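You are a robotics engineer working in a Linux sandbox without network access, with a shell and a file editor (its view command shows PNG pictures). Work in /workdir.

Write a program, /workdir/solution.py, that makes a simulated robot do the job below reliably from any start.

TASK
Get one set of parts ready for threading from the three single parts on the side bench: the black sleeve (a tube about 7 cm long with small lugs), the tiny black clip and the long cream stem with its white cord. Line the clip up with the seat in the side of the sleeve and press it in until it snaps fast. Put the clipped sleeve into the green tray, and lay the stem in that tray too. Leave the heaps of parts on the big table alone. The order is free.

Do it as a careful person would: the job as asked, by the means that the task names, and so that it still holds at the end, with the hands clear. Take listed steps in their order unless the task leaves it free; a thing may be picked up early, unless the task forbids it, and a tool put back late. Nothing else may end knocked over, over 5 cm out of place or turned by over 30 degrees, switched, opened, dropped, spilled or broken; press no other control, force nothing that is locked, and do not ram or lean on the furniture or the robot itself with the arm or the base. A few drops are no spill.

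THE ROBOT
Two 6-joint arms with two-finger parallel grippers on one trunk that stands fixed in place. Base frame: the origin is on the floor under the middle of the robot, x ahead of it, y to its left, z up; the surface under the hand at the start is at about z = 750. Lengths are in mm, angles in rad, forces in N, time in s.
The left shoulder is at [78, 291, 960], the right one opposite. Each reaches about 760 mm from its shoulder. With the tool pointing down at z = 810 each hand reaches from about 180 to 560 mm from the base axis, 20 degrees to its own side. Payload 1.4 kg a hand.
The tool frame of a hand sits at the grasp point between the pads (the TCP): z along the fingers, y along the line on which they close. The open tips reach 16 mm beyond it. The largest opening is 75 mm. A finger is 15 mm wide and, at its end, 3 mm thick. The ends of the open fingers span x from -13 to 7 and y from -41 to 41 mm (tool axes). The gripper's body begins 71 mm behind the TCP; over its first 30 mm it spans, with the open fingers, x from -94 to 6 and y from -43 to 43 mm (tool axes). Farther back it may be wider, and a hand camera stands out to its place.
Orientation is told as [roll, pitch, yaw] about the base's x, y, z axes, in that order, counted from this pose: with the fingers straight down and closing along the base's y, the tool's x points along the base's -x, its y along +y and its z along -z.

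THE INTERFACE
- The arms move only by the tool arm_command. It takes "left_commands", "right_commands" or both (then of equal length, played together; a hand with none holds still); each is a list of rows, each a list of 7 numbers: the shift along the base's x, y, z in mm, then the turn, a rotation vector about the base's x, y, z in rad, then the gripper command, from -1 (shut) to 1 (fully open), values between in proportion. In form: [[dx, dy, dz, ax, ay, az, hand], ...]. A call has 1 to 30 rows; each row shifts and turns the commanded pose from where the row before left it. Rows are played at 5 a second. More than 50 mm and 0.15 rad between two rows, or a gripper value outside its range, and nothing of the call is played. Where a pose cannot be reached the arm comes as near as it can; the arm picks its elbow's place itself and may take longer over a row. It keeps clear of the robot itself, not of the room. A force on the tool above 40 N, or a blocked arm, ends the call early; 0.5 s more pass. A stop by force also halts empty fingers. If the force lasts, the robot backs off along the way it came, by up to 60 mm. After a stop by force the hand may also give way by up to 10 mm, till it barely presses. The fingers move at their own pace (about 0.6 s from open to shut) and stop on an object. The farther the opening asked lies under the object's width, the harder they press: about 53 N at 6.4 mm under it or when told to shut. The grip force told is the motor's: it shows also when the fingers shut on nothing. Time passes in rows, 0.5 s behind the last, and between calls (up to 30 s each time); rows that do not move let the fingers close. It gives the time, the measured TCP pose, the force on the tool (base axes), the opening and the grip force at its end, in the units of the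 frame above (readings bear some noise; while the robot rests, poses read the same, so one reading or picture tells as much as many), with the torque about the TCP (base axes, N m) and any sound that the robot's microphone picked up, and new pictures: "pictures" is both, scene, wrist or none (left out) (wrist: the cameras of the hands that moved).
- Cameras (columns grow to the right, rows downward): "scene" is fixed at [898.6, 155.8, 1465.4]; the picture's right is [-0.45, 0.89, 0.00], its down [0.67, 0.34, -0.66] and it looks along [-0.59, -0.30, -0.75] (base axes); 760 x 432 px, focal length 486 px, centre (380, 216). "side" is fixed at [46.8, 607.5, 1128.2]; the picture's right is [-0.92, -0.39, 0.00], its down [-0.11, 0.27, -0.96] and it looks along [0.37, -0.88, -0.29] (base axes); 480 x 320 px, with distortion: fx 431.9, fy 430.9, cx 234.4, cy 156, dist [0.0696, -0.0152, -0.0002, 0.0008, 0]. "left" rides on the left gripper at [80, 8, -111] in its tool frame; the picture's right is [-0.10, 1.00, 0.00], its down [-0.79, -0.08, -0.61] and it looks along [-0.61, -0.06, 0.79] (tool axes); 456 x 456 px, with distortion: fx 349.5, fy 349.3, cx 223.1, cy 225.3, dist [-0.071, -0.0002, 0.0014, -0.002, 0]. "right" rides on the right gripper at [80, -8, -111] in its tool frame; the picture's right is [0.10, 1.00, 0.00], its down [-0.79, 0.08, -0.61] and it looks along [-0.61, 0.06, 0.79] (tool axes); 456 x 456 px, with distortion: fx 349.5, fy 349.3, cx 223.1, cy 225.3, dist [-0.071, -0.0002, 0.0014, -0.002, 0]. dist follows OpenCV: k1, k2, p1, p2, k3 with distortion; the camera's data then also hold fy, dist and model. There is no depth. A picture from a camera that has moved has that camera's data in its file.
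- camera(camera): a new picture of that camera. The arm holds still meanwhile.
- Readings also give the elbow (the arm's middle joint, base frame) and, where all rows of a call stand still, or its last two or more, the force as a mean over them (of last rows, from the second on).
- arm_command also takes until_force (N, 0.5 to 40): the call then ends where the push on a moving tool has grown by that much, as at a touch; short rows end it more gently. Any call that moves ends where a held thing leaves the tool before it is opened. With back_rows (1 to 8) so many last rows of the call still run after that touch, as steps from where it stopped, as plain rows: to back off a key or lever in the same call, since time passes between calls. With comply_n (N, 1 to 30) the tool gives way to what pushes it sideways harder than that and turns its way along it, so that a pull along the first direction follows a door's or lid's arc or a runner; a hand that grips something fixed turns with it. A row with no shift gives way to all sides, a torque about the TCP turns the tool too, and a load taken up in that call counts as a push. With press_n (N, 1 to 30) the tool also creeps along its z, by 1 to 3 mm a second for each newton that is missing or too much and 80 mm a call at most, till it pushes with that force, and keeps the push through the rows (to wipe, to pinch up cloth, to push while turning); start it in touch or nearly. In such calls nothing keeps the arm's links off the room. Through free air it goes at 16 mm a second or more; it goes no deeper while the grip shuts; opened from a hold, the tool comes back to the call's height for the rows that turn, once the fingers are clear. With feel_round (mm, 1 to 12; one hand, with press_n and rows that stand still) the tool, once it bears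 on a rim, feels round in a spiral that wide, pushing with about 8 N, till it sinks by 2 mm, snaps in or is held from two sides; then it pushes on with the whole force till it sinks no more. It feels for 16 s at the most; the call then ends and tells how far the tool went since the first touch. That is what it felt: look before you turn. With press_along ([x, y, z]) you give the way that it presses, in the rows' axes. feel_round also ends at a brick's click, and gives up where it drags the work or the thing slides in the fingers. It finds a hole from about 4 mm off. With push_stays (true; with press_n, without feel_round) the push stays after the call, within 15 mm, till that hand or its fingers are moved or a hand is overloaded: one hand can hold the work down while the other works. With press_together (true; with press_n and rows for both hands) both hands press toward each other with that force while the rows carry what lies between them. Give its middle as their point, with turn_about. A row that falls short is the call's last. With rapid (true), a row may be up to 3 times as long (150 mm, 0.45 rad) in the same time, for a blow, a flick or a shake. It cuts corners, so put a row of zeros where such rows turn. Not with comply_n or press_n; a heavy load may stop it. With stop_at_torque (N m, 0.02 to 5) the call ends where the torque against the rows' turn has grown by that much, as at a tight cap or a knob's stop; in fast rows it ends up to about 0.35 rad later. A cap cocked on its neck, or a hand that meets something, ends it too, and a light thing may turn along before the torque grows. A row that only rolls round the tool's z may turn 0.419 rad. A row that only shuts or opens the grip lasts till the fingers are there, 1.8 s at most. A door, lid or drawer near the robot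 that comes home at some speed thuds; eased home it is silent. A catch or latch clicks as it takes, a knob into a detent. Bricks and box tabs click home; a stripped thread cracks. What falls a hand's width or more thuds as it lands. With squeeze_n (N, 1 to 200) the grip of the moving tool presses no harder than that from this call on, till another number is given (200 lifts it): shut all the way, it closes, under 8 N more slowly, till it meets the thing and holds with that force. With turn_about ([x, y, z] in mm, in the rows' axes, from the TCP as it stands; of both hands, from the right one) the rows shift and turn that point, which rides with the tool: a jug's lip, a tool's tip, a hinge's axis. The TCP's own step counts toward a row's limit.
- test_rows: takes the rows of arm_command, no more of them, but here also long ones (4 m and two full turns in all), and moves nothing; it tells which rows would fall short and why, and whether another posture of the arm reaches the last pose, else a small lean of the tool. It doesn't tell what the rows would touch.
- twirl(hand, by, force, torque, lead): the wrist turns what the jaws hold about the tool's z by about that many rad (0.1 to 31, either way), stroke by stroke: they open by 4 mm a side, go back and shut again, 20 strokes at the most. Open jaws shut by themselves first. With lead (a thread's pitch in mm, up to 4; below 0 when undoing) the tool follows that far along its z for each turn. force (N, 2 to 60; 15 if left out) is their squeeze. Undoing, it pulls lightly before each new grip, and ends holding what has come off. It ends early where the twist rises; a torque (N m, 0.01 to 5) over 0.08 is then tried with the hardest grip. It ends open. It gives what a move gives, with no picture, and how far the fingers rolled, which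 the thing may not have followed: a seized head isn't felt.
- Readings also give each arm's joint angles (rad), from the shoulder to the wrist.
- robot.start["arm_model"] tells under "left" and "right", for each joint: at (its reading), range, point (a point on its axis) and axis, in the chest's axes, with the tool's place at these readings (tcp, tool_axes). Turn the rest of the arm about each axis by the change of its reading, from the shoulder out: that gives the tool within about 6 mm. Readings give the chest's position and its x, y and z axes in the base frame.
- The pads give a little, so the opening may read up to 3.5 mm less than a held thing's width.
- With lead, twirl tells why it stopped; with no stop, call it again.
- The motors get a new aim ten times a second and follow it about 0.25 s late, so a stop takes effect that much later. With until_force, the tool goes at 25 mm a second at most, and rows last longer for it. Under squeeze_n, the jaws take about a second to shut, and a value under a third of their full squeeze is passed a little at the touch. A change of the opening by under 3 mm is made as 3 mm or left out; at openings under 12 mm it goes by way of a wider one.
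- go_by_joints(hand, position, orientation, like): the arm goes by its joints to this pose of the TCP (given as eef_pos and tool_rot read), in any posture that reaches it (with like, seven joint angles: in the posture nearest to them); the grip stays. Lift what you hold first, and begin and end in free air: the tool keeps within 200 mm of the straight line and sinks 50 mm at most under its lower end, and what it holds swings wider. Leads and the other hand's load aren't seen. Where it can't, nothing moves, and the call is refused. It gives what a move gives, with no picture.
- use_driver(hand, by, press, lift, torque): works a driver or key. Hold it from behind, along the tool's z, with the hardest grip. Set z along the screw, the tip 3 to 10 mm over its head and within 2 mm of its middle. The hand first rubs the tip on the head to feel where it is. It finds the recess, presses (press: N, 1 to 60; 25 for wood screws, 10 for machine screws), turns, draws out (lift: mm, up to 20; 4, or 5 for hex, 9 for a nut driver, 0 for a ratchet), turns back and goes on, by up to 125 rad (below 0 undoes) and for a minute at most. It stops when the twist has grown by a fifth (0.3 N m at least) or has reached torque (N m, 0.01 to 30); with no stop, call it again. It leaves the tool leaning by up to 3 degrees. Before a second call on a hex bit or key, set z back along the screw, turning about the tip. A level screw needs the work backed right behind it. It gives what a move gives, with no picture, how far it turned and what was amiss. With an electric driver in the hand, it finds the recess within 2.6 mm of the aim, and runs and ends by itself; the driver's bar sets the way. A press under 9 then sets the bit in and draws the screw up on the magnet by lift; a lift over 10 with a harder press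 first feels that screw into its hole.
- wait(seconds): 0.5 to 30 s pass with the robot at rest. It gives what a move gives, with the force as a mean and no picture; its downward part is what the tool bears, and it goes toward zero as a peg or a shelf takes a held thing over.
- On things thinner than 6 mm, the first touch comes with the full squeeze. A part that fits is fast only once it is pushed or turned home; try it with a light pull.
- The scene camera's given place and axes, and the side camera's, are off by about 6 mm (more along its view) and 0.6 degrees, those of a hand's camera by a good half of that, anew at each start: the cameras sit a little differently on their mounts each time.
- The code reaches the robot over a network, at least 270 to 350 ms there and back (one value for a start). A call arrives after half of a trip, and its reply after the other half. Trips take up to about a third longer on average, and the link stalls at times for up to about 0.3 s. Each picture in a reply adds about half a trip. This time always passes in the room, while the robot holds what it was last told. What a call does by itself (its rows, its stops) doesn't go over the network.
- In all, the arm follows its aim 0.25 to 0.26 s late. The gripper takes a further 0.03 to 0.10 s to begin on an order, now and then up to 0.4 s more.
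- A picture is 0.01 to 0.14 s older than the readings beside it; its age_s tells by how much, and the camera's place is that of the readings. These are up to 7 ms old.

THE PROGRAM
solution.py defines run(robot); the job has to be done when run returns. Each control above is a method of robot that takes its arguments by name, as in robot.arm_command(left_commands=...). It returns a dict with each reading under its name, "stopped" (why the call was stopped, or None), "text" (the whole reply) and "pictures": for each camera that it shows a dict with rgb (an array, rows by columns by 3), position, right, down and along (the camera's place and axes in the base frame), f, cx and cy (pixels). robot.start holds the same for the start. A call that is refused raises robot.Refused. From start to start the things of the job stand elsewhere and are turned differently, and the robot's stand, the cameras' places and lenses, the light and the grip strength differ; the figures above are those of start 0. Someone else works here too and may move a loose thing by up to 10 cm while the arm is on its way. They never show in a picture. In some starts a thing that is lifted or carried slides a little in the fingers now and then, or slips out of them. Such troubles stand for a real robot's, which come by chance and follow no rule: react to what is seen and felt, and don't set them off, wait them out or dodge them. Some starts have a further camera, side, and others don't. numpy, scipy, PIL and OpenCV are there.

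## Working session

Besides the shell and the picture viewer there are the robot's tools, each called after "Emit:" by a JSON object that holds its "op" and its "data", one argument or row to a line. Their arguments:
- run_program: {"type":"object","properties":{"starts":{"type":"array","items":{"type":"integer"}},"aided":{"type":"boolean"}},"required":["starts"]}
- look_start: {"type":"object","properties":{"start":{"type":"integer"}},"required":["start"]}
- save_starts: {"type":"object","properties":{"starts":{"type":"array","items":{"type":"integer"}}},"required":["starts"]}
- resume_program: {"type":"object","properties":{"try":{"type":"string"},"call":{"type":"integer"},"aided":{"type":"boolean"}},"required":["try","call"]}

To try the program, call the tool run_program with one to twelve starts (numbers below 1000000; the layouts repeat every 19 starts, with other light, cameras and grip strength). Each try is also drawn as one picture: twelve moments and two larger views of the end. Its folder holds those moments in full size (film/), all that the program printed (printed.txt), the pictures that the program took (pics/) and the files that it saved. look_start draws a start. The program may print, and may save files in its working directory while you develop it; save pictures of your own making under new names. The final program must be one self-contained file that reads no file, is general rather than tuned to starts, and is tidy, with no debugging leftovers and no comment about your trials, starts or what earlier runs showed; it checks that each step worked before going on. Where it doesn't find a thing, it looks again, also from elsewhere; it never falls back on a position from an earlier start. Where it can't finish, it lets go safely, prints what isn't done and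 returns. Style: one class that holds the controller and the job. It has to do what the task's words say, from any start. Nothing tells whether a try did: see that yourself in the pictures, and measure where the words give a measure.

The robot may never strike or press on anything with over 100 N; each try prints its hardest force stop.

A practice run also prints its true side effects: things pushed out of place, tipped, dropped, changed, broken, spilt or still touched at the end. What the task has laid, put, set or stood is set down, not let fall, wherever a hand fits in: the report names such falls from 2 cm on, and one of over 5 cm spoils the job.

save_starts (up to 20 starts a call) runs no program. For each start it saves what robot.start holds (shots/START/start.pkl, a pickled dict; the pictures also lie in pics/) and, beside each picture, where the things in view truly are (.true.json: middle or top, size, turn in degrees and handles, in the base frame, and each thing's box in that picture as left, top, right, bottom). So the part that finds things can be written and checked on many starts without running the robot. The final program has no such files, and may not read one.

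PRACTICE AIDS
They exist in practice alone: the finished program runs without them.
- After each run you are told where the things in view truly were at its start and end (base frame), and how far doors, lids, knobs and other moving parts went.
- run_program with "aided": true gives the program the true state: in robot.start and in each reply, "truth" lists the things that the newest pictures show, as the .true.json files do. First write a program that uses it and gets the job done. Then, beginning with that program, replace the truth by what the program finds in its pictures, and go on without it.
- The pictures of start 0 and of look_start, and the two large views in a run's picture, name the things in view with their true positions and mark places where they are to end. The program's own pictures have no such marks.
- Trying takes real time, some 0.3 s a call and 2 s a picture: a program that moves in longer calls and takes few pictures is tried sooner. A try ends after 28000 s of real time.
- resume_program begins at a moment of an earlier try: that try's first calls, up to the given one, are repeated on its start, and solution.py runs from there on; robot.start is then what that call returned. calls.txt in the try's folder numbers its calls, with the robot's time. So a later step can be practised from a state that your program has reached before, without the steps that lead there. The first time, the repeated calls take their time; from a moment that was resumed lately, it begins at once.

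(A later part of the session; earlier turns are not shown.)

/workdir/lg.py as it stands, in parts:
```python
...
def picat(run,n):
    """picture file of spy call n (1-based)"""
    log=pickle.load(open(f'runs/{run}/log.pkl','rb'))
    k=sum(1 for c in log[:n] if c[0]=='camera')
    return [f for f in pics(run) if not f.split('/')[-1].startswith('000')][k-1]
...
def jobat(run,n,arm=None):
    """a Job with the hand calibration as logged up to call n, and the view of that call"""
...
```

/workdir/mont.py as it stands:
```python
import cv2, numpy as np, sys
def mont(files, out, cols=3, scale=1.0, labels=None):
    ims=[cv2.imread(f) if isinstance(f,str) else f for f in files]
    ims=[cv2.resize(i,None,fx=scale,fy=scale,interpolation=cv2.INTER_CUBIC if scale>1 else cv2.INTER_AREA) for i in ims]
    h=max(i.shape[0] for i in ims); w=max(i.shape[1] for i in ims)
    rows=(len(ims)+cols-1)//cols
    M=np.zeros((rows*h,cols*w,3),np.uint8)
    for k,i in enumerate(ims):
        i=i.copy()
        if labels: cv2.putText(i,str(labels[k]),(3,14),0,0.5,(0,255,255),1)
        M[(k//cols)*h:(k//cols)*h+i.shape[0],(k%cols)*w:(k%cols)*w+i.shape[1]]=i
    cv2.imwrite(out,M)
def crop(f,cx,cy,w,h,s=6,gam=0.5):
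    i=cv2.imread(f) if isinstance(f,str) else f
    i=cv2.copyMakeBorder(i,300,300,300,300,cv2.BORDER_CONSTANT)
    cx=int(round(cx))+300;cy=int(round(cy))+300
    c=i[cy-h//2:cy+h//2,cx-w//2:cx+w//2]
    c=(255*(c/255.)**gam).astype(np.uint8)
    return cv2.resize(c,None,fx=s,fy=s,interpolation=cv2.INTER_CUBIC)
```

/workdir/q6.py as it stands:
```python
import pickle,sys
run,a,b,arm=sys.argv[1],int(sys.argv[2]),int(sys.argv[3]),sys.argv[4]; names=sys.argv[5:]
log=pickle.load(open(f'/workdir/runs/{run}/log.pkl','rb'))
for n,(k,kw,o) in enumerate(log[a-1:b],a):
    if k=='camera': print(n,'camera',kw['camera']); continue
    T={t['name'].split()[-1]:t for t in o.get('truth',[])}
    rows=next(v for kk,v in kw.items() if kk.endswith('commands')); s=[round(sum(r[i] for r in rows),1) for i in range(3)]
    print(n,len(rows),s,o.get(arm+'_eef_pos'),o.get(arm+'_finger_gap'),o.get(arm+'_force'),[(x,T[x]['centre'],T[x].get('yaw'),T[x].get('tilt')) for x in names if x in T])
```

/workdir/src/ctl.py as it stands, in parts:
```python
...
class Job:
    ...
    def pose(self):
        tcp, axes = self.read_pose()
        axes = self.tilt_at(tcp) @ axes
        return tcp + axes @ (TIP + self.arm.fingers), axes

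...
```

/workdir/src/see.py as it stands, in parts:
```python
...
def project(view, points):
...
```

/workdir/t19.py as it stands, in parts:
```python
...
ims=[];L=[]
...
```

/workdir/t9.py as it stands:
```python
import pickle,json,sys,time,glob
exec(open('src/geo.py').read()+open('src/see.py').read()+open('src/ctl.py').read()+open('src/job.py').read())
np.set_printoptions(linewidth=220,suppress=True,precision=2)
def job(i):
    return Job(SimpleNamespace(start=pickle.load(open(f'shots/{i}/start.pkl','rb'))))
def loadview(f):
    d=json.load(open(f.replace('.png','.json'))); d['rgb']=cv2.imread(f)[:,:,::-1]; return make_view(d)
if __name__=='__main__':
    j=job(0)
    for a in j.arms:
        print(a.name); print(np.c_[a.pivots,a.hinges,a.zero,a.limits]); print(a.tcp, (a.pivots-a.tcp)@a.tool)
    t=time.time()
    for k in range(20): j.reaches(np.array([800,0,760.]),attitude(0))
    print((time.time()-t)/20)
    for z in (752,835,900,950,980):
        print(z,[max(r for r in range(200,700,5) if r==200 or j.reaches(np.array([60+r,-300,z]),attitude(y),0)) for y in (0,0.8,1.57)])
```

View /workdir/v/a.png

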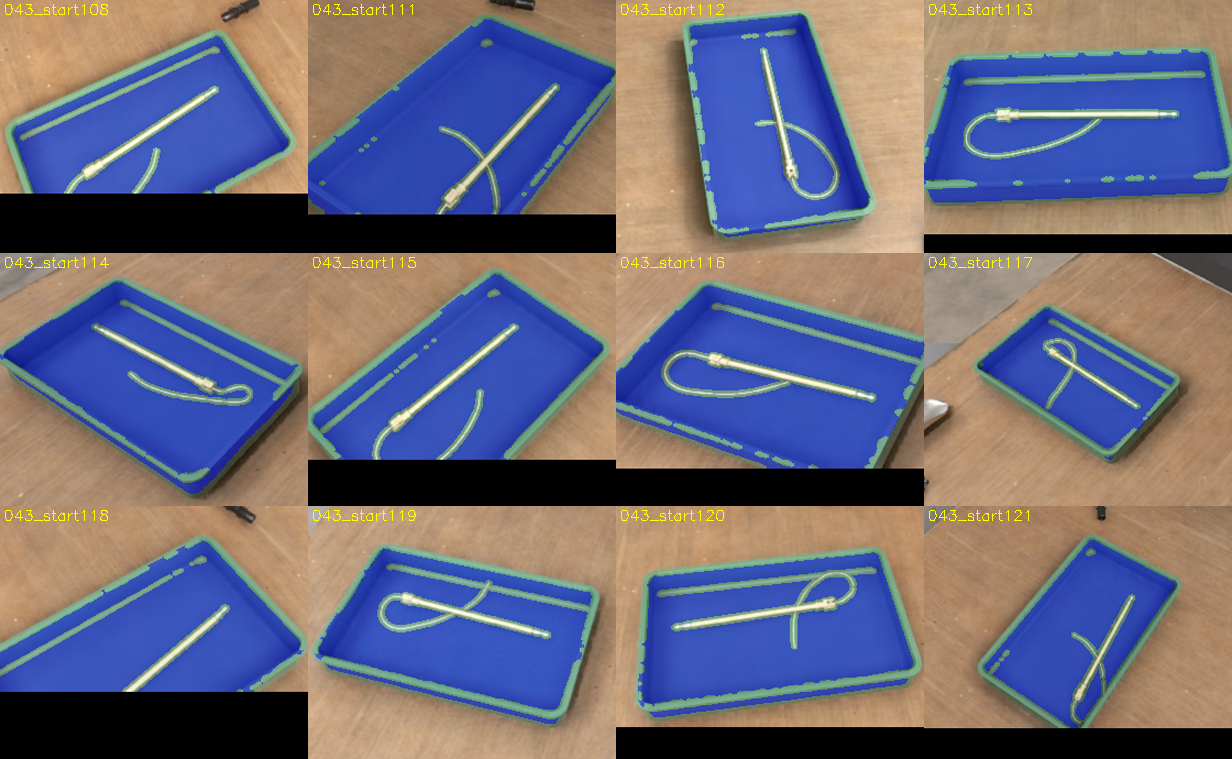

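Emit:
{"op": "run_program", "data": {
  "starts": [122,123,124,125,126,127,128,129,130,131,132,139],
  "aided": true
}}

```text
start 122: the program ran to its end; ended at 392 s after 256 calls; force stops 0; side effects: none; picture: runs/044_start122/film.png
truly, at the start (base frame, mm): spare black sleeve middle [400.0, 204.0, 758.0], turned 168.0 degrees; green tray middle [575.0, -73.0, 776.0], turned 2.0 degrees; spare stem middle [439.0, 26.0, 754.0], turned 10.0 degrees; stem's tied cord middle [339.0, -91.0, 752.0]; loose clip middle [330.0, 170.0, 752.0], turned 180.0 degrees
truly, at the end (base frame, mm): spare black sleeve middle [641.0, -164.0, 762.0], turned 92.0 degrees; green tray middle [597.0, -135.0, 772.0], turned 1.0 degrees; spare stem middle [584.0, -134.0, 758.0], turned 95.0 degrees
truly, parts that move: white tip turns from 0 (shut) to 90 (open) degrees: -1.2 at the start, -90 to -1.2 on the way, -5.1 at the end
  [5] MOVED tray [575.0, -73.0, 776.0] [595.0, -133.0, 776.0]
Setback: the tray has been moved.
   at [13]
  [182] heard: snap
Done.

start 123: the program ran to its end; ended at 338 s after 202 calls; force stops 0; side effects: none; picture: runs/044_start123/film.png
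truly, at the start (base frame, mm): spare black sleeve middle [288.0, -89.0, 758.0], turned -64.0 degrees; green tray middle [575.0, -223.0, 776.0], turned 2.0 degrees; spare stem middle [439.0, -124.0, 754.0], turned 10.0 degrees; stem's tied cord middle [339.0, -241.0, 752.0]; loose clip middle [330.0, 20.0, 752.0], turned 180.0 degrees
truly, at the end (base frame, mm): spare black sleeve middle [610.0, -298.0, 762.0], turned -90.0 degrees; green tray middle [585.0, -226.0, 772.0], turned 1.0 degrees; spare stem middle [561.0, -249.0, 759.0], turned -88.0 degrees; stem's tied cord middle [541.0, -172.0, 755.0]; white tip middle [566.0, -363.0, 757.0], turned to -1.2 degrees (shut 0.0, open 90.0); loose clip middle [610.0, -300.0, 771.0], turned -89.0 degrees
truly, parts that move: white tip turns from 0 (shut) to 90 (open) degrees: -1.1 at the start, -85.3 to -1.1 on the way, -1.2 at the end
  [165] heard: snap
Done.

start 124: the program ran to its end; ended at 377 s after 233 calls; force stops 0; side effects: none; picture: runs/044_start124/film.png
truly, at the start (base frame, mm): spare black sleeve middle [265.0, -5.0, 758.0], turned 52.0 degrees; green tray middle [525.0, -173.0, 776.0], turned 2.0 degrees; spare stem middle [389.0, -74.0, 754.0], turned 10.0 degrees; loose clip middle [280.0, 70.0, 752.0], turned 180.0 degrees; stem's tied cord middle [289.0, -191.0, 752.0]; steel scoop middle [800.0, -400.0, 771.0], turned 0.0 degrees
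truly, at the end (base frame, mm): spare black sleeve middle [617.0, -247.0, 762.0], turned 95.0 degrees; green tray middle [533.0, -179.0, 772.0], turned 4.0 degrees; spare stem middle [495.0, -167.0, 759.0], turned 93.0 degrees; stem's tied cord middle [551.0, -234.0, 756.0]; loose clip middle [617.0, -245.0, 771.0], turned -85.0 degrees
truly, parts that move: white tip turns from 0 (shut) to 90 (open) degrees: -1.2 at the start, -85.4 to -1.2 on the way, -1.2 at the end
  [190] heard: snap
Done.

start 125: the program ran to its end; ended at 305 s after 197 calls; force stops 0; side effects: none; picture: runs/044_start125/film.png
truly, at the start (base frame, mm): spare black sleeve middle [382.0, -16.0, 758.0], turned 28.0 degrees; green tray middle [623.0, 125.0, 776.0], turned 92.0 degrees; spare stem middle [524.0, -11.0, 754.0], turned 100.0 degrees; loose clip middle [380.0, -120.0, 752.0], turned -90.0 degrees; stem's tied cord middle [641.0, -111.0, 752.0]
truly, at the end (base frame, mm): spare black sleeve middle [556.0, 103.0, 762.0], turned 1.0 degrees; green tray middle [632.0, 126.0, 772.0], turned 91.0 degrees; spare stem middle [615.0, 157.0, 759.0], turned -179.0 degrees; white tip middle [501.0, 154.0, 757.0], turned to -1.2 degrees (shut 0.0, open 90.0); loose clip middle [558.0, 103.0, 771.0], turned 179.0 degrees
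truly, parts that move: white tip turns from 0 (shut) to 90 (open) degrees: -1.2 at the start, -69.6 to -0.8 on the way, -1.2 at the end
  [153] heard: snap
Done.

start 126: the program ran to its end; ended at 464 s after 296 calls; force stops 0; side effects: none; picture: runs/044_start126/film.png
truly, at the start (base frame, mm): spare black sleeve middle [420.0, 150.0, 758.0], turned 7.0 degrees; green tray middle [575.0, -73.0, 776.0], turned 2.0 degrees; spare stem middle [439.0, 26.0, 754.0], turned 10.0 degrees; stem's tied cord middle [339.0, -91.0, 752.0]; loose clip middle [330.0, 170.0, 752.0], turned 180.0 degrees
truly, at the end (base frame, mm): spare black sleeve middle [633.0, -2.0, 762.0], turned -89.0 degrees; green tray middle [584.0, -74.0, 772.0], turned 4.0 degrees; spare stem middle [558.0, -61.0, 759.0], turned 92.0 degrees
truly, parts that move: white tip turns from 0 (shut) to 90 (open) degrees: -1.2 at the start, -90 to -1.2 on the way, -1.2 at the end
  [24] stopped in row 4 (right hand): the held thing left the tool; the commanded pose is now the measured one
Setback: stopped in row 4 (right hand): the held thing left the tool; the commanded pose is now the measured one.
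   at [24]
  [141] stopped in row 11 (right hand): the held thing left the tool; the commanded pose is now the measured one
Setback: stopped in row 11 (right hand): the held thing left the tool; the commanded pose is now the measured one.
   at [141]
  [259] heard: snap
Done.

start 127: the program ran to its end; ended at 328 s after 207 calls; force stops 0; side effects: none; picture: runs/044_start127/film.png
truly, at the start (base frame, mm): spare black sleeve middle [384.0, 51.0, 758.0], turned -85.0 degrees; green tray middle [525.0, -173.0, 776.0], turned 2.0 degrees; spare stem middle [389.0, -74.0, 754.0], turned 10.0 degrees; loose clip middle [280.0, 70.0, 752.0], turned 180.0 degrees; stem's tied cord middle [289.0, -191.0, 752.0]
truly, at the end (base frame, mm): spare black sleeve middle [560.0, -128.0, 762.0], turned -84.0 degrees; green tray middle [528.0, -174.0, 772.0], turned 2.0 degrees; spare stem middle [498.0, -189.0, 759.0], turned 91.0 degrees; stem's tied cord middle [554.0, -264.0, 755.0]; white tip middle [497.0, -75.0, 757.0], turned to -1.2 degrees (shut 0.0, open 90.0); loose clip middle [560.0, -130.0, 771.0], turned 96.0 degrees
truly, parts that move: white tip turns from 0 (shut) to 90 (open) degrees: -1.2 at the start, -78.7 to -1.2 on the way, -1.2 at the end
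  [163] heard: snap
Done.

start 128: the program ran to its end; ended at 414 s after 262 calls; force stops 0; side effects: none; picture: runs/044_start128/film.png
truly, at the start (base frame, mm): spare black sleeve middle [332.0, 80.0, 758.0], turned -102.0 degrees; green tray middle [525.0, -173.0, 776.0], turned 2.0 degrees; spare stem middle [389.0, -74.0, 754.0], turned 10.0 degrees; loose clip middle [280.0, 70.0, 752.0], turned 180.0 degrees; stem's tied cord middle [289.0, -191.0, 752.0]
truly, at the end (base frame, mm): spare black sleeve middle [561.0, -231.0, 762.0], turned 92.0 degrees; green tray middle [533.0, -168.0, 772.0], turned 1.0 degrees; spare stem middle [506.0, -189.0, 759.0], turned -90.0 degrees; white tip middle [506.0, -304.0, 757.0], turned to -1.2 degrees (shut 0.0, open 90.0); stem's tied cord middle [481.0, -109.0, 756.0]; loose clip middle [561.0, -229.0, 771.0], turned 93.0 degrees
truly, parts that move: white tip turns from 0 (shut) to 90 (open) degrees: -1.2 at the start, -78.3 to -1.2 on the way, -1.2 at the end
  [222] heard: snap
Done.

start 129: the program ran to its end; ended at 839 s after 520 calls; force stops 0; side effects: none; picture: runs/044_start129/film.png
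truly, at the start (base frame, mm): spare black sleeve middle [439.0, 100.0, 758.0], turned 50.0 degrees; green tray middle [525.0, -123.0, 776.0], turned 2.0 degrees; spare stem middle [389.0, -24.0, 754.0], turned 10.0 degrees; stem's tied cord middle [289.0, -141.0, 752.0]; loose clip middle [280.0, 120.0, 752.0], turned 180.0 degrees
truly, at the end (base frame, mm): spare black sleeve middle [319.0, -132.0, 758.0], turned -86.0 degrees; green tray middle [531.0, -122.0, 772.0], turned 2.0 degrees; spare stem middle [506.0, -110.0, 759.0], turned 91.0 degrees; stem's tied cord middle [545.0, -198.0, 755.0]
truly, parts that move: white tip turns from 0 (shut) to 90 (open) degrees: -1.2 at the start, -79 to -1.2 on the way, -1.2 at the end
Setback: the clip did not snap.
   at [206]
Setback: neither arm can reach.
   at [261]
Setback: the clip did not snap.
   at [422]
Setback: the clip did not snap.
   at [516]
Not done: the clip is not fast in the sleeve; the sleeve is not in the tray.

start 130: the program ran to its end; ended at 343 s after 214 calls; force stops 0; side effects: none; picture: runs/044_start130/film.png
truly, at the start (base frame, mm): spare black sleeve middle [365.0, 0.0, 758.0], turned -71.0 degrees; green tray middle [623.0, 125.0, 776.0], turned 92.0 degrees; spare stem middle [524.0, -11.0, 754.0], turned 100.0 degrees; loose clip middle [380.0, -120.0, 752.0], turned -90.0 degrees; stem's tied cord middle [641.0, -111.0, 752.0]
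truly, at the end (base frame, mm): spare black sleeve middle [556.0, 102.0, 762.0], turned 2.0 degrees; green tray middle [630.0, 124.0, 772.0], turned 93.0 degrees; spare stem middle [624.0, 152.0, 759.0], turned -177.0 degrees; white tip middle [510.0, 146.0, 757.0], turned to -1.2 degrees (shut 0.0, open 90.0); loose clip middle [558.0, 102.0, 771.0], turned 2.0 degrees
truly, parts that move: white tip turns from 0 (shut) to 90 (open) degrees: -1.2 at the start, -70.1 to -0.6 on the way, -1.2 at the end
  [175] heard: snap
Done.

start 131: the program ran to its end; ended at 309 s after 200 calls; force stops 0; side effects: none; picture: runs/044_start131/film.png
truly, at the start (base frame, mm): spare black sleeve middle [316.0, -96.0, 758.0], turned 17.0 degrees; green tray middle [623.0, 125.0, 776.0], turned 92.0 degrees; spare stem middle [524.0, -11.0, 754.0], turned 100.0 degrees; loose clip middle [380.0, -120.0, 752.0], turned -90.0 degrees; stem's tied cord middle [641.0, -111.0, 752.0]
truly, at the end (base frame, mm): spare black sleeve middle [564.0, 96.0, 762.0], turned 2.0 degrees; green tray middle [632.0, 121.0, 772.0], turned 92.0 degrees; spare stem middle [625.0, 144.0, 759.0], turned -178.0 degrees; white tip middle [511.0, 140.0, 757.0], turned to -1.2 degrees (shut 0.0, open 90.0); loose clip middle [566.0, 96.0, 771.0], turned -178.0 degrees
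truly, parts that move: white tip turns from 0 (shut) to 90 (open) degrees: -1.2 at the start, -67.6 to 0.4 on the way, -1.2 at the end
  [84] left hand out of reach, approached as far as the arm can: row 1 (row 1: the arm can't take that pose from this posture; short by 0.0 mm and 0.052 rad)
Setback: the left arm fell short.
   at [84]
  [154] heard: snap
Done.

start 132: the program ran to its end; ended at 371 s after 230 calls; force stops 0; side effects: none; picture: runs/044_start132/film.png
truly, at the start (base frame, mm): spare black sleeve middle [427.0, 92.0, 758.0], turned -139.0 degrees; green tray middle [525.0, -173.0, 776.0], turned 2.0 degrees; spare stem middle [389.0, -74.0, 754.0], turned 10.0 degrees; stem's tied cord middle [289.0, -191.0, 752.0]; loose clip middle [280.0, 70.0, 752.0], turned 180.0 degrees
truly, at the end (base frame, mm): spare black sleeve middle [594.0, -170.0, 762.0], turned -84.0 degrees; green tray middle [561.0, -219.0, 772.0], turned 2.0 degrees; spare stem middle [553.0, -206.0, 758.0], turned 89.0 degrees; stem's tied cord middle [579.0, -307.0, 756.0]; white tip middle [542.0, -104.0, 757.0], turned to -89.0 degrees (shut 0.0, open 90.0)
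truly, parts that move: white tip turns from 0 (shut) to 90 (open) degrees: -0.9 at the start, -89.8 to -0.8 on the way, -89 at the end
  [5] MOVED tray [525.0, -173.0, 776.0] [545.0, -201.0, 776.0]
  [6] MOVED tray [545.0, -201.0, 776.0] [559.0, -221.0, 776.0]
Setback: the tray has been moved.
   at [14]
  [186] heard: snap
Done.

start 139: the program ran to its end; ended at 334 s after 212 calls; force stops 0; side effects: none; picture: runs/044_start139/film.png
truly, at the start (base frame, mm): spare black sleeve middle [256.0, -53.0, 758.0], turned 83.0 degrees; green tray middle [520.0, -176.0, 776.0], turned 3.0 degrees; spare stem middle [383.0, -77.0, 754.0], turned 7.0 degrees; loose clip middle [280.0, 70.0, 752.0], turned 180.0 degrees; stem's tied cord middle [246.0, -161.0, 760.0]
truly, at the end (base frame, mm): spare black sleeve middle [558.0, -221.0, 762.0], turned -89.0 degrees; green tray middle [529.0, -171.0, 772.0], turned 3.0 degrees; spare stem middle [501.0, -201.0, 758.0], turned -87.0 degrees; white tip middle [499.0, -313.0, 757.0], turned to -31.7 degrees (shut 0.0, open 90.0); stem's tied cord middle [489.0, -95.0, 760.0]; loose clip middle [558.0, -223.0, 771.0], turned -90.0 degrees
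truly, parts that move: white tip turns from 0 (shut) to 90 (open) degrees: 0.6 at the start, -31.9 to 1.7 on the way, -31.7 at the end
  [168] heard: snap
Done.
```

```bash
cd /workdir && sed -n '/search sleeve/,$p' runs/044_start129/more.txt | grep -v " track " | cut -c1-200 | head -120
```

```text
[106] r search sleeve 0 [431.5 100.6 758.4   0.    0.    0.9]
[107] r search clip 0 [273.5 119.4 752.5   0.    0.    3.1]
[113] l hand [[-0.27  2.26 -5.06] [-0.09  2.67 -0.77] [ 1.1   2.74 -1.81]] [-1.05  2.34 -2.55] [ 0.18 -1.44 -7.07] 0.92
[115] l recognise sleeve [441.7  94.9 765.2] [-0.5  0.  49.3] 1.93
[122] l hand [[ 0.62 -0.97  1.3 ] [ 0.47 -1.65  0.64] [ 0.55 -1.95  0.54]] [ 0.36  1.54 -1.72] [-0.39  0.98  0.14] 0.92
[124] l recognise clip [280.6 110.1 752.5] [  0.    0.  173.8] 2.63
[127] l recognise clip [281.2 111.9 752.5] [  0.    0.  179.8] 3.51
[134] l table 756.83
[137] l pick [-5.6  0.5  0. ] [ 0.2 -0.3 -3.6]
[140] l pick [-2.1  0.7 -0.1] [ 0.2 -0.3 -2.2]
[143] l pick [-0.5  0.6 -0.4] [ 0.2 -0.3 -4.3]
[145] l clasp clip 6.4 [277.8 111.  758.6]
[147] l in hand -5.90 5.60 1.80 6.4 | true [-87.6 134.   19. ] dy128 t1,0 S439,100
[150] l recognise sleeve [441.7  96.1 765.8] [-0.8  0.  49.8] 1.85
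[151] l in hand -6.70 5.10 1.80 6.4 | true [ 8.1 19.9 34. ] dy180 t0,0 S439,100
[154] l seat False [ 6.6 -1.2 11.9] 11.92 [ 0.3  0.1 -0. ] 2.10 1.00 | true [ 8.3 -2.1 23. ] dy180 t0,0 S439,100
[157] l seat False [-0.7  0.1  4.8] 4.84 [0.3 0.3 0.1] 1.60 1.00 | true [ 0.  0. 17.] dy180 t1,0 S439,100
[160] l seat True [-0.6  1.1  0.4] -1.82 [0.4 0.2 0.6] 2.50 1.00 | true [ 2.2  0.5 10. ] dy179 t0,0 S438,98
[163] l seat True [-0.1  0.6  0.4] -1.78 [0.3 0.  0.3] 2.40 1.00 | true [ 2.8 -0.2 10. ] dy180 t0,0 S439,98
[166] l after open | true [ 1.4 -0.1 10. ] dy180 t0,0 S440,98
[170] l seat False [ 1.2 -3.5 23. ] 22.96 [ 1.2  1.9 -0.3] 2.10 1.00 | true [ 1.4 -0.1 10. ] dy180 t0,0 S440,98
[173] l seat False [ 0.2 -1.4  7.3] 7.30 [ 0.2 -0.1 -0.5] 1.80 1.00 | true [ 1.4 -0.1 10. ] dy180 t0,0 S440,98
[176] l seat False [-1.4  0.4  4.8] 4.77 [ 0.   0.  -0.3] 1.30 1.00 | true [ 1.4 -0.1 10. ] dy180 t0,0 S440,98
[179] l seat True [-0.2 -0.7  0.4] -1.14 [ 0.1  0.1 -0.2] 2.10 1.00 | true [ 1.4 -0.1 10. ] dy180 t1,0 S440,98
[180] l push 6 [ 0.3  0.7 -2. ] [-3.1  0.8  8.1]
[181] l push 9 [ 0.5  0.4 -2.9] [ 1.9 -0.4 12.1]
[182] l push 12 [-0.7  1.2 -6.5] [ 2.2 -0.6 13.9]
[183] l push 15 [-0.5  2.1 -7. ] [-0.1 -0.1 16.5]
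[185] l after press | true [ 4.2 -0.3  0. ] dy183 t26,0 S440,98
[188] l seat False [-0.1 -7.  24.2] 24.16 [ 0.7  1.6 -1. ] 2.10 1.00 | true [ 4.2 -0.3  0. ] dy183 t26,0 S440,98
[191] l seat False [1.8 1.  4.5] 4.46 [ 0.5  0.2 -1.1] 1.60 1.00 | true [ 4.2 -0.3  0. ] dy183 t26,0 S440,98
[194] l seat False [ 0.1 -0.1  6.9] 6.93 [ 0.5  0.  -1. ] 1.40 1.00 | true [ 4.2 -0.3  0. ] dy183 t26,0 S440,98
[197] l seat True [-1.3  0.   0.4] -2.80 [ 0.6  0.3 -1. ] 1.30 1.00 | true [ 4.2 -0.3  0. ] dy183 t26,0 S440,98
[198] l push 6 [-1.2  0.8 -3.1] [-4.2  2.8  6.6]
[199] l push 9 [-1.2  0.8 -4. ] [-3.5  1.8  9.6]
[200] l push 12 [-0.7  1.8 -4.5] [ 1.8  0.  12.2]
[201] l push 15 [-1.2  1.5 -5.2] [-2.7  1.7 15.8]
[202] l push 18 [-1.5  1.2 -5.8] [-2.1  1.2 19.3]
[203] l push 21 [-1.5  1.3 -6.6] [-0.9  0.8 21.6]
[204] l push 24 [-2.   1.3 -7.6] [-0.3  1.1 25. ]
[206] l after press | true [ 3.6  0.5 -1. ] dy182 t24,0 S440,98
[206] SETBACK the clip did not snap
[210] r search tray 0 [ 520.4 -122.6  750.2    0.     0.     1.6]
[210] r left the clip is not fast in the sleeve the sleeve is not in the tray
[211] r search sleeve 0 [432.4  98.6 758.4   0.    0.    0.9]
[219] l search clip 3 [650.6 364.2 752.5   0.    0.    2.6]
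[225] l hand [[-0.18  2.01 -2.61] [-0.86  1.89  0.72] [-1.16  2.33 -1.66]] [-1.31  2.99 -2.9 ] [ 0.1  -0.72 -0.19] 0.90
[227] l recognise sleeve [441.4  92.9 764.5] [ 0.   0.  47.9] 1.96
[227] l sleeve plan [-26.4   0.   -6.   -0.3   0. ] [420.  200.  758.4   0.    0.    4.7]
[231] l recognise sleeve [440.6  95.1 764.2] [-1.3  0.  47.8] 1.83
[236] l clasp sleeve 18.6 [421.5  74.4 759.1]
[241] l walls None
[252] r search tray 0 [ 520.5 -122.4  750.1    0.     0.     1.6]
[252] r left the clip is not fast in the sleeve the sleeve is not in the tray
[253] r search sleeve 0 [419.5 204.  758.4   0.    0.    1.6]
[261] l search clip 3 [639.  377.8 752.5   0.    0.    2.4]
[261] SETBACK neither arm can reach
[266] r search tray 0 [ 520.5 -122.3  750.     0.     0.     1.6]
[266] r left the clip is not fast in the sleeve the sleeve is not in the tray
[267] r search sleeve 0 [419.4 204.2 758.4   0.    0.    1.6]
[268] r search clip 0 [ 815.2 -233.9  752.5    0.     0.     1. ]
[270] l recognise sleeve [423.4 200.1 767.4] [  0.1   0.  269.5] 1.45
[270] l sleeve plan [-26.4   0.   -6.    0.2   0. ] [ 300.  -120.   758.4    0.     0.     4.7]
[275] l recognise sleeve [424.6 205.5 768.2] [ -0.1   0.  269.8] 1.41
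[280] l clasp sleeve 16.2 [426.5 232.4 759.2]
[286] l walls [ 5.  -3.8  0.   0.   0.   0. ]
[296] r search tray 0 [ 520.5 -122.3  750.1    0.     0.     1.6]
[296] r left the clip is not fast in the sleeve the sleeve is not in the tray
[297] r search sleeve 0 [ 300.6 -120.8  758.4    0.     0.     1.6]
[305] l search clip 3 [636.4 378.5 752.5   0.    0.    2.4]
[311] l hand [[ 0.71 -1.34  2.74] [-0.31 -1.54 -0.45] [ 0.46 -1.99  1.91]] [ 0.24  2.41 -1.5 ] [0.35 0.9  0.22] 0.91
[313] l recognise sleeve [ 302.4 -131.9  768.4] [  0.3   0.  271. ] 1.93
[313] l sleeve plan [-26.4   0.   -6.    0.3   0. ] [420.  200.  758.4   0.    0.    0. ]
[318] l recognise sleeve [ 305.5 -129.5  769.9] [ -0.7   0.  271.1] 1.86
[323] l clasp sleeve 18.3 [ 307.9 -105.8  763.7]
[329] l walls [ 38.4 -15.9   0.    0.    0.   -0. ]
[339] r search tray 0 [ 520.6 -122.2  750.1    0.     0.     1.6]
[339] r left the clip is not fast in the sleeve the sleeve is not in the tray
[340] r search sleeve 0 [457.8 188.8 758.4   0.    0.    3.1]
[363] l hand [[-0.67 -0.32 -0.47] [-0.72 -0.02  0.65] [-0.25  0.26  1.81]] [-0.28  2.24 -0.84] [-0.97 -0.73 -0.88] 0.92
[365] l recognise sleeve [464.5 187.5 765.6] [  1.1   0.  358. ] 1.92
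[368] l recognise sleeve [465.  186.8 765.1] [  0.7   0.  357.9] 1.95
[372] l seat False [1.5 3.9 8.7] 8.70 [0.1 0.2 0. ] 2.10 1.00 | true [-18.4 -89.1  -1. ] dy234 t24,0 S465,189
[375] l seat False [-0.5  0.   6.1] 6.08 [0.  0.3 0. ] 2.30 1.00 | true [-18.4 -89.1  -1. ] dy234 t24,0 S465,189
[378] l seat True [-2.4  0.1  0.4] -3.23 [-0.1  0.3 -0.1] 1.70 1.00 | true [-18.4 -89.1  -1. ] dy234 t24,0 S465,189
[381] l seat True [0.7 0.5 0.4] -2.00 [-0.1  0.3  0.2] 2.30 1.00 | true [-18.4 -89.1  -1. ] dy234 t24,0 S465,189
[382] l push 6 [-0.5  0.3 -3. ] [1.8 0.  6.8]
[383] l push 9 [-0.4  0.9 -3.6] [-3.9  1.4  8.5]
[384] l push 12 [-0.5  0.2 -4.1] [-2.5  1.7 13.2]
[385] l push 15 [-0.4  1.  -4.9] [-5.7  0.8 14.9]
[386] l push 18 [-0.4  0.9 -5.4] [-3.6  1.5 18. ]
[387] l push 21 [-0.5  1.  -5.9] [-2.4  1.7 21.2]
[388] l push 24 [-0.4  0.5 -6.5] [-0.6  0.5 24.3]
[389] l push 27 [-0.3  0.5 -7. ] [-0.1 -0.4 27.1]
[391] l after press | true [-18.4 -89.1  -1. ] dy234 t24,0 S465,189
[394] l seat False [ 4.7 -0.1 22.9] 22.91 [0.1 1.5 0.2] 1.00 1.00 | true [-18.4 -89.1  -1. ] dy234 t24,0 S465,189
[397] l seat False [1.7 0.1 7.4] 7.37 [ 0.   0.5 -0.1] 1.60 1.00 | true [-18.4 -89.1  -1. ] dy234 t24,0 S465,189
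[400] l seat False [ 0.6 -1.   4.5] 4.53 [ 0.1  0.3 -0.2] 1.10 1.00 | true [-18.4 -89.1  -1. ] dy234 t24,0 S465,189
[403] l seat False [ 0.3 -0.6  6.3] 6.33 [ 0.1  0.3 -0.2] 2.40 1.00 | true [-18.4 -89.1  -1. ] dy234 t24,0 S465,189
[406] l seat True [-2.5  0.2  0.4] -2.55 [ 0.2  0.3 -0.3] 2.10 1.00 | true [-18.4 -89.1  -1. ] dy234 t24,0 S465,189
[409] l seat True [-0.9  1.   0.4] -2.46 [ 0.1  0.2 -0.4] 1.70 1.00 | true [-18.4 -89.1  -1. ] dy234 t24,0 S465,189
[412] l seat True [-1.2  0.8  0.4] -2.36 [ 0.1  0.  -0.3] 2.70 1.00 | true [-18.4 -89.1  -1. ] dy234 t24,0 S465,189
[413] l push 6 [-0.2 -0.2 -2.4] [0.5 0.  8. ]
[414] l push 9 [ 0.1 -0.2 -2.9] [ 2.   0.6 10.7]
[415] l push 12 [-0.1  0.  -3.6] [ 2.4 -0.1 12.8]
[416] l push 15 [-0.2 -0.3 -4.5] [ 1.8  0.1 16.1]
[417] l push 18 [-0.1 -0.  -4.9] [ 3.3  0.  17.4]
[418] l push 21 [-0.2  0.2 -5.5] [ 2.1 -0.8 20.4]
[419] l push 24 [-0.   0.2 -6.2] [-1.1  0.1 25.8]
[420] l push 27 [-0.3 -0.  -6.7] [-1.8  1.9 27.1]
[422] l after press | true [-18.4 -89.1  -1. ] dy234 t24,0 S465,189
[422] SETBACK the clip did not snap
[426] r search tray 0 [ 520.6 -122.   750.2    0.     0.     1.6]
[426] r left the clip is not fast in the sleeve the sleeve is not in the tray
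[427] r search sleeve 0 [458.  188.5 758.4   0.    0.    3.1]
[428] r search clip 0 [ 815.2 -233.6  752.5    0.     0.     1. ]
[431] l recognise sleeve [464.7 184.8 765.3] [  0.5   0.  357.8] 1.96
[431] l sleeve plan [-26.4   0.   -6.    0.2   0. ] [ 300.  -120.   758.4    0.     0.     4.7]
[436] l recognise sleeve [463.7 183.8 766.1] [ -0.9   0.  357.9] 1.81
[441] l clasp sleeve 18.3 [438.9 183.4 759.4]
```

```bash
cd /workdir && grep -v " track " runs/044_start126/more.txt | cut -c1-200 | head -60
```

```text
[3] r search tray 0 [586.9 -76.6 757.2   0.    0.    1.6]
[3] r left the stem is not in the tray the clip is not fast in the sleeve the sleeve is not in the tray
[4] r search stem 0 [344.2   1.9 753.5   0.    0.    0.2]
[10] r hand [[-0.68 -3.19 -1.23] [ 0.   -2.33 -2.56] [ 0.22 -0.12 -1.33]] [-0.83 -1.7  -1.71] [ 3.49  5.5  -4.74] 0.93
[13] r tray [-40.   98.5  24.    0.    0. ] [-16.8  -0.3  -0.    0.    0.   -0. ] [ -20. -100.    0.    0.    0.    0.]
[20] r clasp tray 2.6 [ 473.5 -119.1  775.5]
  [24] stopped in row 4 (right hand): the held thing left the tool; the commanded pose is now the measured one
[24] SETBACK stopped in row 4 (right hand): the held thing left the tool; the commanded pose is now the measured one
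[28] r search tray 0 [589.7 -76.3 750.9   0.    0.    1.6]
[28] r left the stem is not in the tray the clip is not fast in the sleeve the sleeve is not in the tray
[29] r search stem 0 [345.2   1.4 753.5   0.    0.    0.2]
[34] r tray [-40.   98.5  24.    0.    0. ] [-17.7  -0.6  -0.    0.    0.   -0. ] [ -40. -100.    0.    0.    0.    0.]
[41] r clasp tray 2.6 [ 476.  -123.2  771. ]
[55] r search tray 0 [ 550.3 -177.6  745.     0.     0.     1.6]
[55] r left the stem is not in the tray the tray is not back in its place the clip is not fast in the sleeve the sleeve is not in the tray
[56] r search stem 0 [640.3  54.6 753.5   0.    0.    3.3]
[60] r tray [ 0.  98.5 24.   0.   3.1] [-9.7 -0.7 -0.   0.   0.   0. ] [-20. -20.   0.   0.   0.   0.]
[65] r clasp tray 2.6 [ 443.4 -187.7  775.5]
[80] r search tray 0 [ 529.7 -195.6  748.8    0.     0.     1.7]
[80] r left the stem is not in the tray the tray is not back in its place the clip is not fast in the sleeve the sleeve is not in the tray
[81] r search stem 0 [335.    2.8 753.5   0.    0.    0.2]
[88] r hand [[-0.1   0.64 -0.3 ] [ 0.08  0.34 -0.33] [-0.24  1.13 -1.41]] [-0.38 -1.15 -2.39] [ 0.55 -0.36 -0.03] 0.86
[90] r stem [337.3   9.3 753.5   0.    0.    0.2]
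[90] r stem plan [50.   0.  -3.   0.2  0. ] [ 507.9 -289.8  756.     0.     0.     1.7]
[98] r clasp stem 4.8 [387.7  19.3 755.9]
[106] r walls [-14.4  14.1   0.    0.    0.   -0. ]
[118] r stowed stem True
[121] r search tray 0 [ 529.8 -195.6  750.     0.     0.     1.7]
[121] r left the tray is not back in its place the clip is not fast in the sleeve the sleeve is not in the tray
[129] r hand [[-0.33 -0.48 -1.21] [ 1.27  1.27 -0.7 ] [ 1.5  -0.9  -2.26]] [ 0.43 -1.29 -3.78] [-0.96 -0.01 -0.13] 0.91
[132] r tray [-40.   98.5  24.    0.    0. ] [-14.1  -0.7  -0.1   0.    0.   -0. ] [ 59.9 119.3   0.    0.    0.   -0. ]
[137] r clasp tray 2.6 [ 421.  -240.2  776.1]
  [141] stopped in row 11 (right hand): the held thing left the tool; the commanded pose is now the measured one
[141] SETBACK stopped in row 11 (right hand): the held thing left the tool; the commanded pose is now the measured one
[145] r search tray 0 [ 568.4 -126.9  750.2    0.     0.     1.7]
[145] r left the tray is not back in its place the clip is not fast in the sleeve the sleeve is not in the tray
[149] r tray [-40.   98.5  24.    0.    0. ] [-14.7  -1.1  -0.1   0.    0.   -0. ] [21.3 50.6  0.   0.   0.  -0. ]
[154] r clasp tray 2.6 [ 457.9 -172.5  775.6]
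[167] r search tray 0 [591.9 -75.7 749.9   0.    0.    1.7]
[167] r left the clip is not fast in the sleeve the sleeve is not in the tray
[168] r search sleeve 0 [431.6 145.2 758.4   0.    0.   -3.1]
[169] r search clip 0 [341.5 164.8 752.5   0.    0.    3.1]
[175] l hand [[-1.69  0.82  0.08] [-1.86  1.11  1.09] [-1.84  0.63  1.83]] [-1.99  0.08  1.  ] [ 0.35 -0.96 -1.9 ] 0.94
[177] l recognise sleeve [420.7 148.3 759.3] [-0.3  0.   7.3] 2.00
[180] l recognise clip [330.9 167.6 752.5] [  0.    0.  175.4] 3.19
[184] l recognise clip [330.4 168.6 752.5] [  0.    0.  178.5] 3.14
[191] l table 750.70
[194] l pick [-0.3  3.9 -1.4] [-0.  -0.3  1.8]
[197] l pick [-2.4  0.7  1. ] [0.1 0.  1.5]
[200] l pick [ 3.1  1.2 -1. ] [-0.1 -0.2 -4.2]
[203] l pick [-1.9  0.2  0.3] [ 0.1 -0.1 -3.5]
[206] l pick [ 0.2 -0.4  0.2] [ 0.1 -0.1 -3.4]
[208] l clasp clip 6.2 [328.7 166.  752.1]
[210] l in hand -6.00 5.10 1.31 6.2 | true [-89.   30.1  17. ] dy171 t0,0 S420,150
[214] l recognise sleeve [420.  148.4 759.3] [-0.2  0.   7.3] 1.72
[215] l in hand -5.90 5.40 1.31 6.2 | true [ 9.6 21.  34. ] dy180 t0,0 S420,150
[218] l seat False [ 2.1  3.7 13.2] 13.25 [ 0.2 -0.  -0.7] 1.30 1.00 | true [ 4.5  3.5 23. ] dy181 t0,0 S420,150
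[221] l seat False [-0.6  1.9  3.9] 3.87 [-0.1 -0.7 -0.8] 0.90 1.00 | true [ 1.2  1.9 14. ] dy181 t0,0 S420,150
[224] l seat False [ 2.2 -0.6  6.5] 6.49 [ 0.2 -0.1 -0.9] 2.00 1.00 | true [ 4.  -0.5 17. ] dy181 t0,0 S420,150
[227] l seat False [-1.7 -0.9  3. ] 2.96 [ 0.  -0.6 -0.7] 2.50 1.00 | true [ 0.9 -1.1 14. ] dy181 t0,0 S420,150
```

```bash
cd /workdir && python3 q6.py 044_start129 157 186 left clip sleeve; cat > q8.py <<'EOF'
from lg import *
import sys
from mont import crop
run=sys.argv[1]; ims=[];L=[]
for n in map(int,sys.argv[2:]):
    j,v=jobat(run,n); tip,axes=j.pose(); c=project(v,tip)[0]
    ims.append(crop(picat(run,n),c[0],c[1]-15,100,130,4,0.55)); L.append(n)
mont(ims,'v/a.png',4,0.8,L)
EOF
python3 q8.py 044_start129 151 160 163 170 173 176 179 188
```

```text
157 camera left
158 3 [6.2, -3.9, 29.4] [440.6, 93.5, 804.3] 6.4 [4.8, -1.8, -3.3] [('clip', [440.0, 99.0, 788.0], -130.0, 1), ('sleeve', [439.0, 100.0, 758.0], 50.0, 0)]
159 12 [-5.8, 4.2, -35.7] [439.8, 94.4, 783.0] 6.4 [-2.0, 1.5, 2.5] [('clip', [439.0, 100.0, 768.0], -130.0, 0), ('sleeve', [438.0, 98.0, 758.0], 51.0, 0)]
160 camera left
161 3 [5.0, -3.3, 29.4] [439.1, 94.6, 798.3] 6.4 [0.4, 0.3, -2.3] [('clip', [439.0, 100.0, 782.0], -130.0, 1), ('sleeve', [438.0, 99.0, 758.0], 51.0, 0)]
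162 12 [-4.3, 3.2, -29.4] [441.4, 94.0, 782.8] 6.4 [-1.2, 0.9, 2.4] [('clip', [441.0, 100.0, 768.0], -130.0, 0), ('sleeve', [439.0, 98.0, 758.0], 50.0, 0)]
163 camera left
164 2 [6.6, -3.8, 13.9] [445.2, 93.5, 786.3] 6.4 [-3.8, 0.7, 0.0] [('clip', [444.0, 98.0, 771.0], -130.0, 1), ('sleeve', [440.0, 98.0, 758.0], 50.0, 0)]
165 4 [0.0, 0.0, 0.0] [444.1, 93.2, 786.8] 25.2 [0.0, 0.4, -1.1] [('clip', [441.0, 99.0, 768.0], -130.0, 0), ('sleeve', [440.0, 98.0, 758.0], 50.0, 0)]
166 3 [2.7, -0.8, 16.0] [444.5, 92.7, 798.4] 25.2 [1.5, -0.2, -2.7] [('clip', [441.0, 99.0, 768.0], -130.0, 0), ('sleeve', [440.0, 98.0, 758.0], 50.0, 0)]
167 4 [0.0, 0.0, 0.0] [444.8, 92.5, 798.5] 0.0 [-0.6, 0.6, -2.6] [('clip', [441.0, 99.0, 768.0], -130.0, 0), ('sleeve', [440.0, 98.0, 758.0], 50.0, 0)]
168 3 [0.3, -0.2, 15.1] [444.8, 92.8, 812.5] 0.0 [-4.0, 1.4, -1.7] [('clip', [441.0, 99.0, 768.0], -130.0, 0), ('sleeve', [440.0, 98.0, 758.0], 50.0, 0)]
169 12 [-3.4, 1.6, -16.8] [446.7, 92.4, 810.7] 0.0 [0.5, 1.3, 2.1] [('clip', [441.0, 99.0, 768.0], -130.0, 0), ('sleeve', [440.0, 98.0, 758.0], 50.0, 0)]
170 camera left
171 3 [5.3, -2.0, 30.0] [446.7, 92.4, 826.3] 0.0 [-2.9, 1.5, -1.5] [('clip', [441.0, 99.0, 768.0], -130.0, 0), ('sleeve', [440.0, 98.0, 758.0], 50.0, 0)]
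172 13 [-8.8, 3.3, -47.5] [444.7, 92.7, 794.8] 0.0 [0.5, 0.7, 1.8] [('clip', [441.0, 99.0, 768.0], -130.0, 0), ('sleeve', [440.0, 98.0, 758.0], 50.0, 0)]
173 camera left
174 3 [6.8, -3.0, 31.0] [444.6, 91.7, 808.9] 0.0 [1.5, 0.9, -1.6] [('clip', [441.0, 99.0, 768.0], -130.0, 0), ('sleeve', [440.0, 98.0, 758.0], 50.0, 0)]
175 12 [-7.6, 3.5, -32.3] [442.3, 93.1, 792.1] 0.0 [-0.1, 0.9, 1.3] [('clip', [441.0, 99.0, 768.0], -130.0, 0), ('sleeve', [440.0, 98.0, 758.0], 50.0, 0)]
176 camera left
177 3 [5.3, -2.1, 30.5] [442.6, 93.0, 807.4] 0.0 [0.5, 0.6, -2.6] [('clip', [441.0, 99.0, 768.0], -130.0, 0), ('sleeve', [440.0, 98.0, 758.0], 50.0, 0)]
178 12 [-4.5, 2.6, -36.8] [443.9, 93.3, 786.6] 0.0 [0.1, 0.0, 2.1] [('clip', [441.0, 99.0, 768.0], -130.0, 1), ('sleeve', [440.0, 98.0, 758.0], 50.0, 0)]
179 camera left
180 6 [-8.0, 8.0, -17.7] [444.2, 93.9, 784.6] 0.0 [-3.1, 0.8, 8.1] [('clip', [441.0, 99.0, 768.0], -130.0, 2), ('sleeve', [440.0, 97.0, 758.0], 50.0, 0)]
181 3 [-3.8, 3.9, -8.7] [444.4, 93.6, 783.7] 0.0 [1.9, -0.4, 12.1] [('clip', [442.0, 99.0, 767.0], -130.0, 6), ('sleeve', [440.0, 97.0, 758.0], 50.0, 0)]
182 3 [-4.0, 4.1, -8.8] [443.3, 94.4, 780.1] 0.0 [2.2, -0.6, 13.9] [('clip', [443.0, 101.0, 758.0], -127.0, 27), ('sleeve', [440.0, 98.0, 758.0], 49.0, 0)]
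183 3 [-3.1, 3.4, -8.3] [443.5, 95.3, 779.6] 0.0 [-0.1, -0.1, 16.5] [('clip', [443.0, 101.0, 758.0], -127.0, 27), ('sleeve', [440.0, 98.0, 758.0], 49.0, 0)]
184 9 [18.9, -19.4, 43.5] [443.5, 93.8, 783.3] 0.0 [4.0, -0.8, 1.7] [('clip', [443.0, 101.0, 758.0], -128.0, 26), ('sleeve', [440.0, 98.0, 758.0], 49.0, 0)]
185 5 [5.4, -1.8, 37.7] [443.6, 94.5, 808.9] 0.0 [-3.7, 1.8, -2.0] [('clip', [443.0, 101.0, 758.0], -128.0, 26), ('sleeve', [440.0, 98.0, 758.0], 49.0, 0)]
186 3 [0.0, 0.0, 15.0] [444.4, 94.3, 824.0] 0.0 [-6.2, 3.0, -1.7] [('clip', [443.0, 101.0, 758.0], -128.0, 26), ('sleeve', [440.0, 98.0, 758.0], 49.0, 0)]
```

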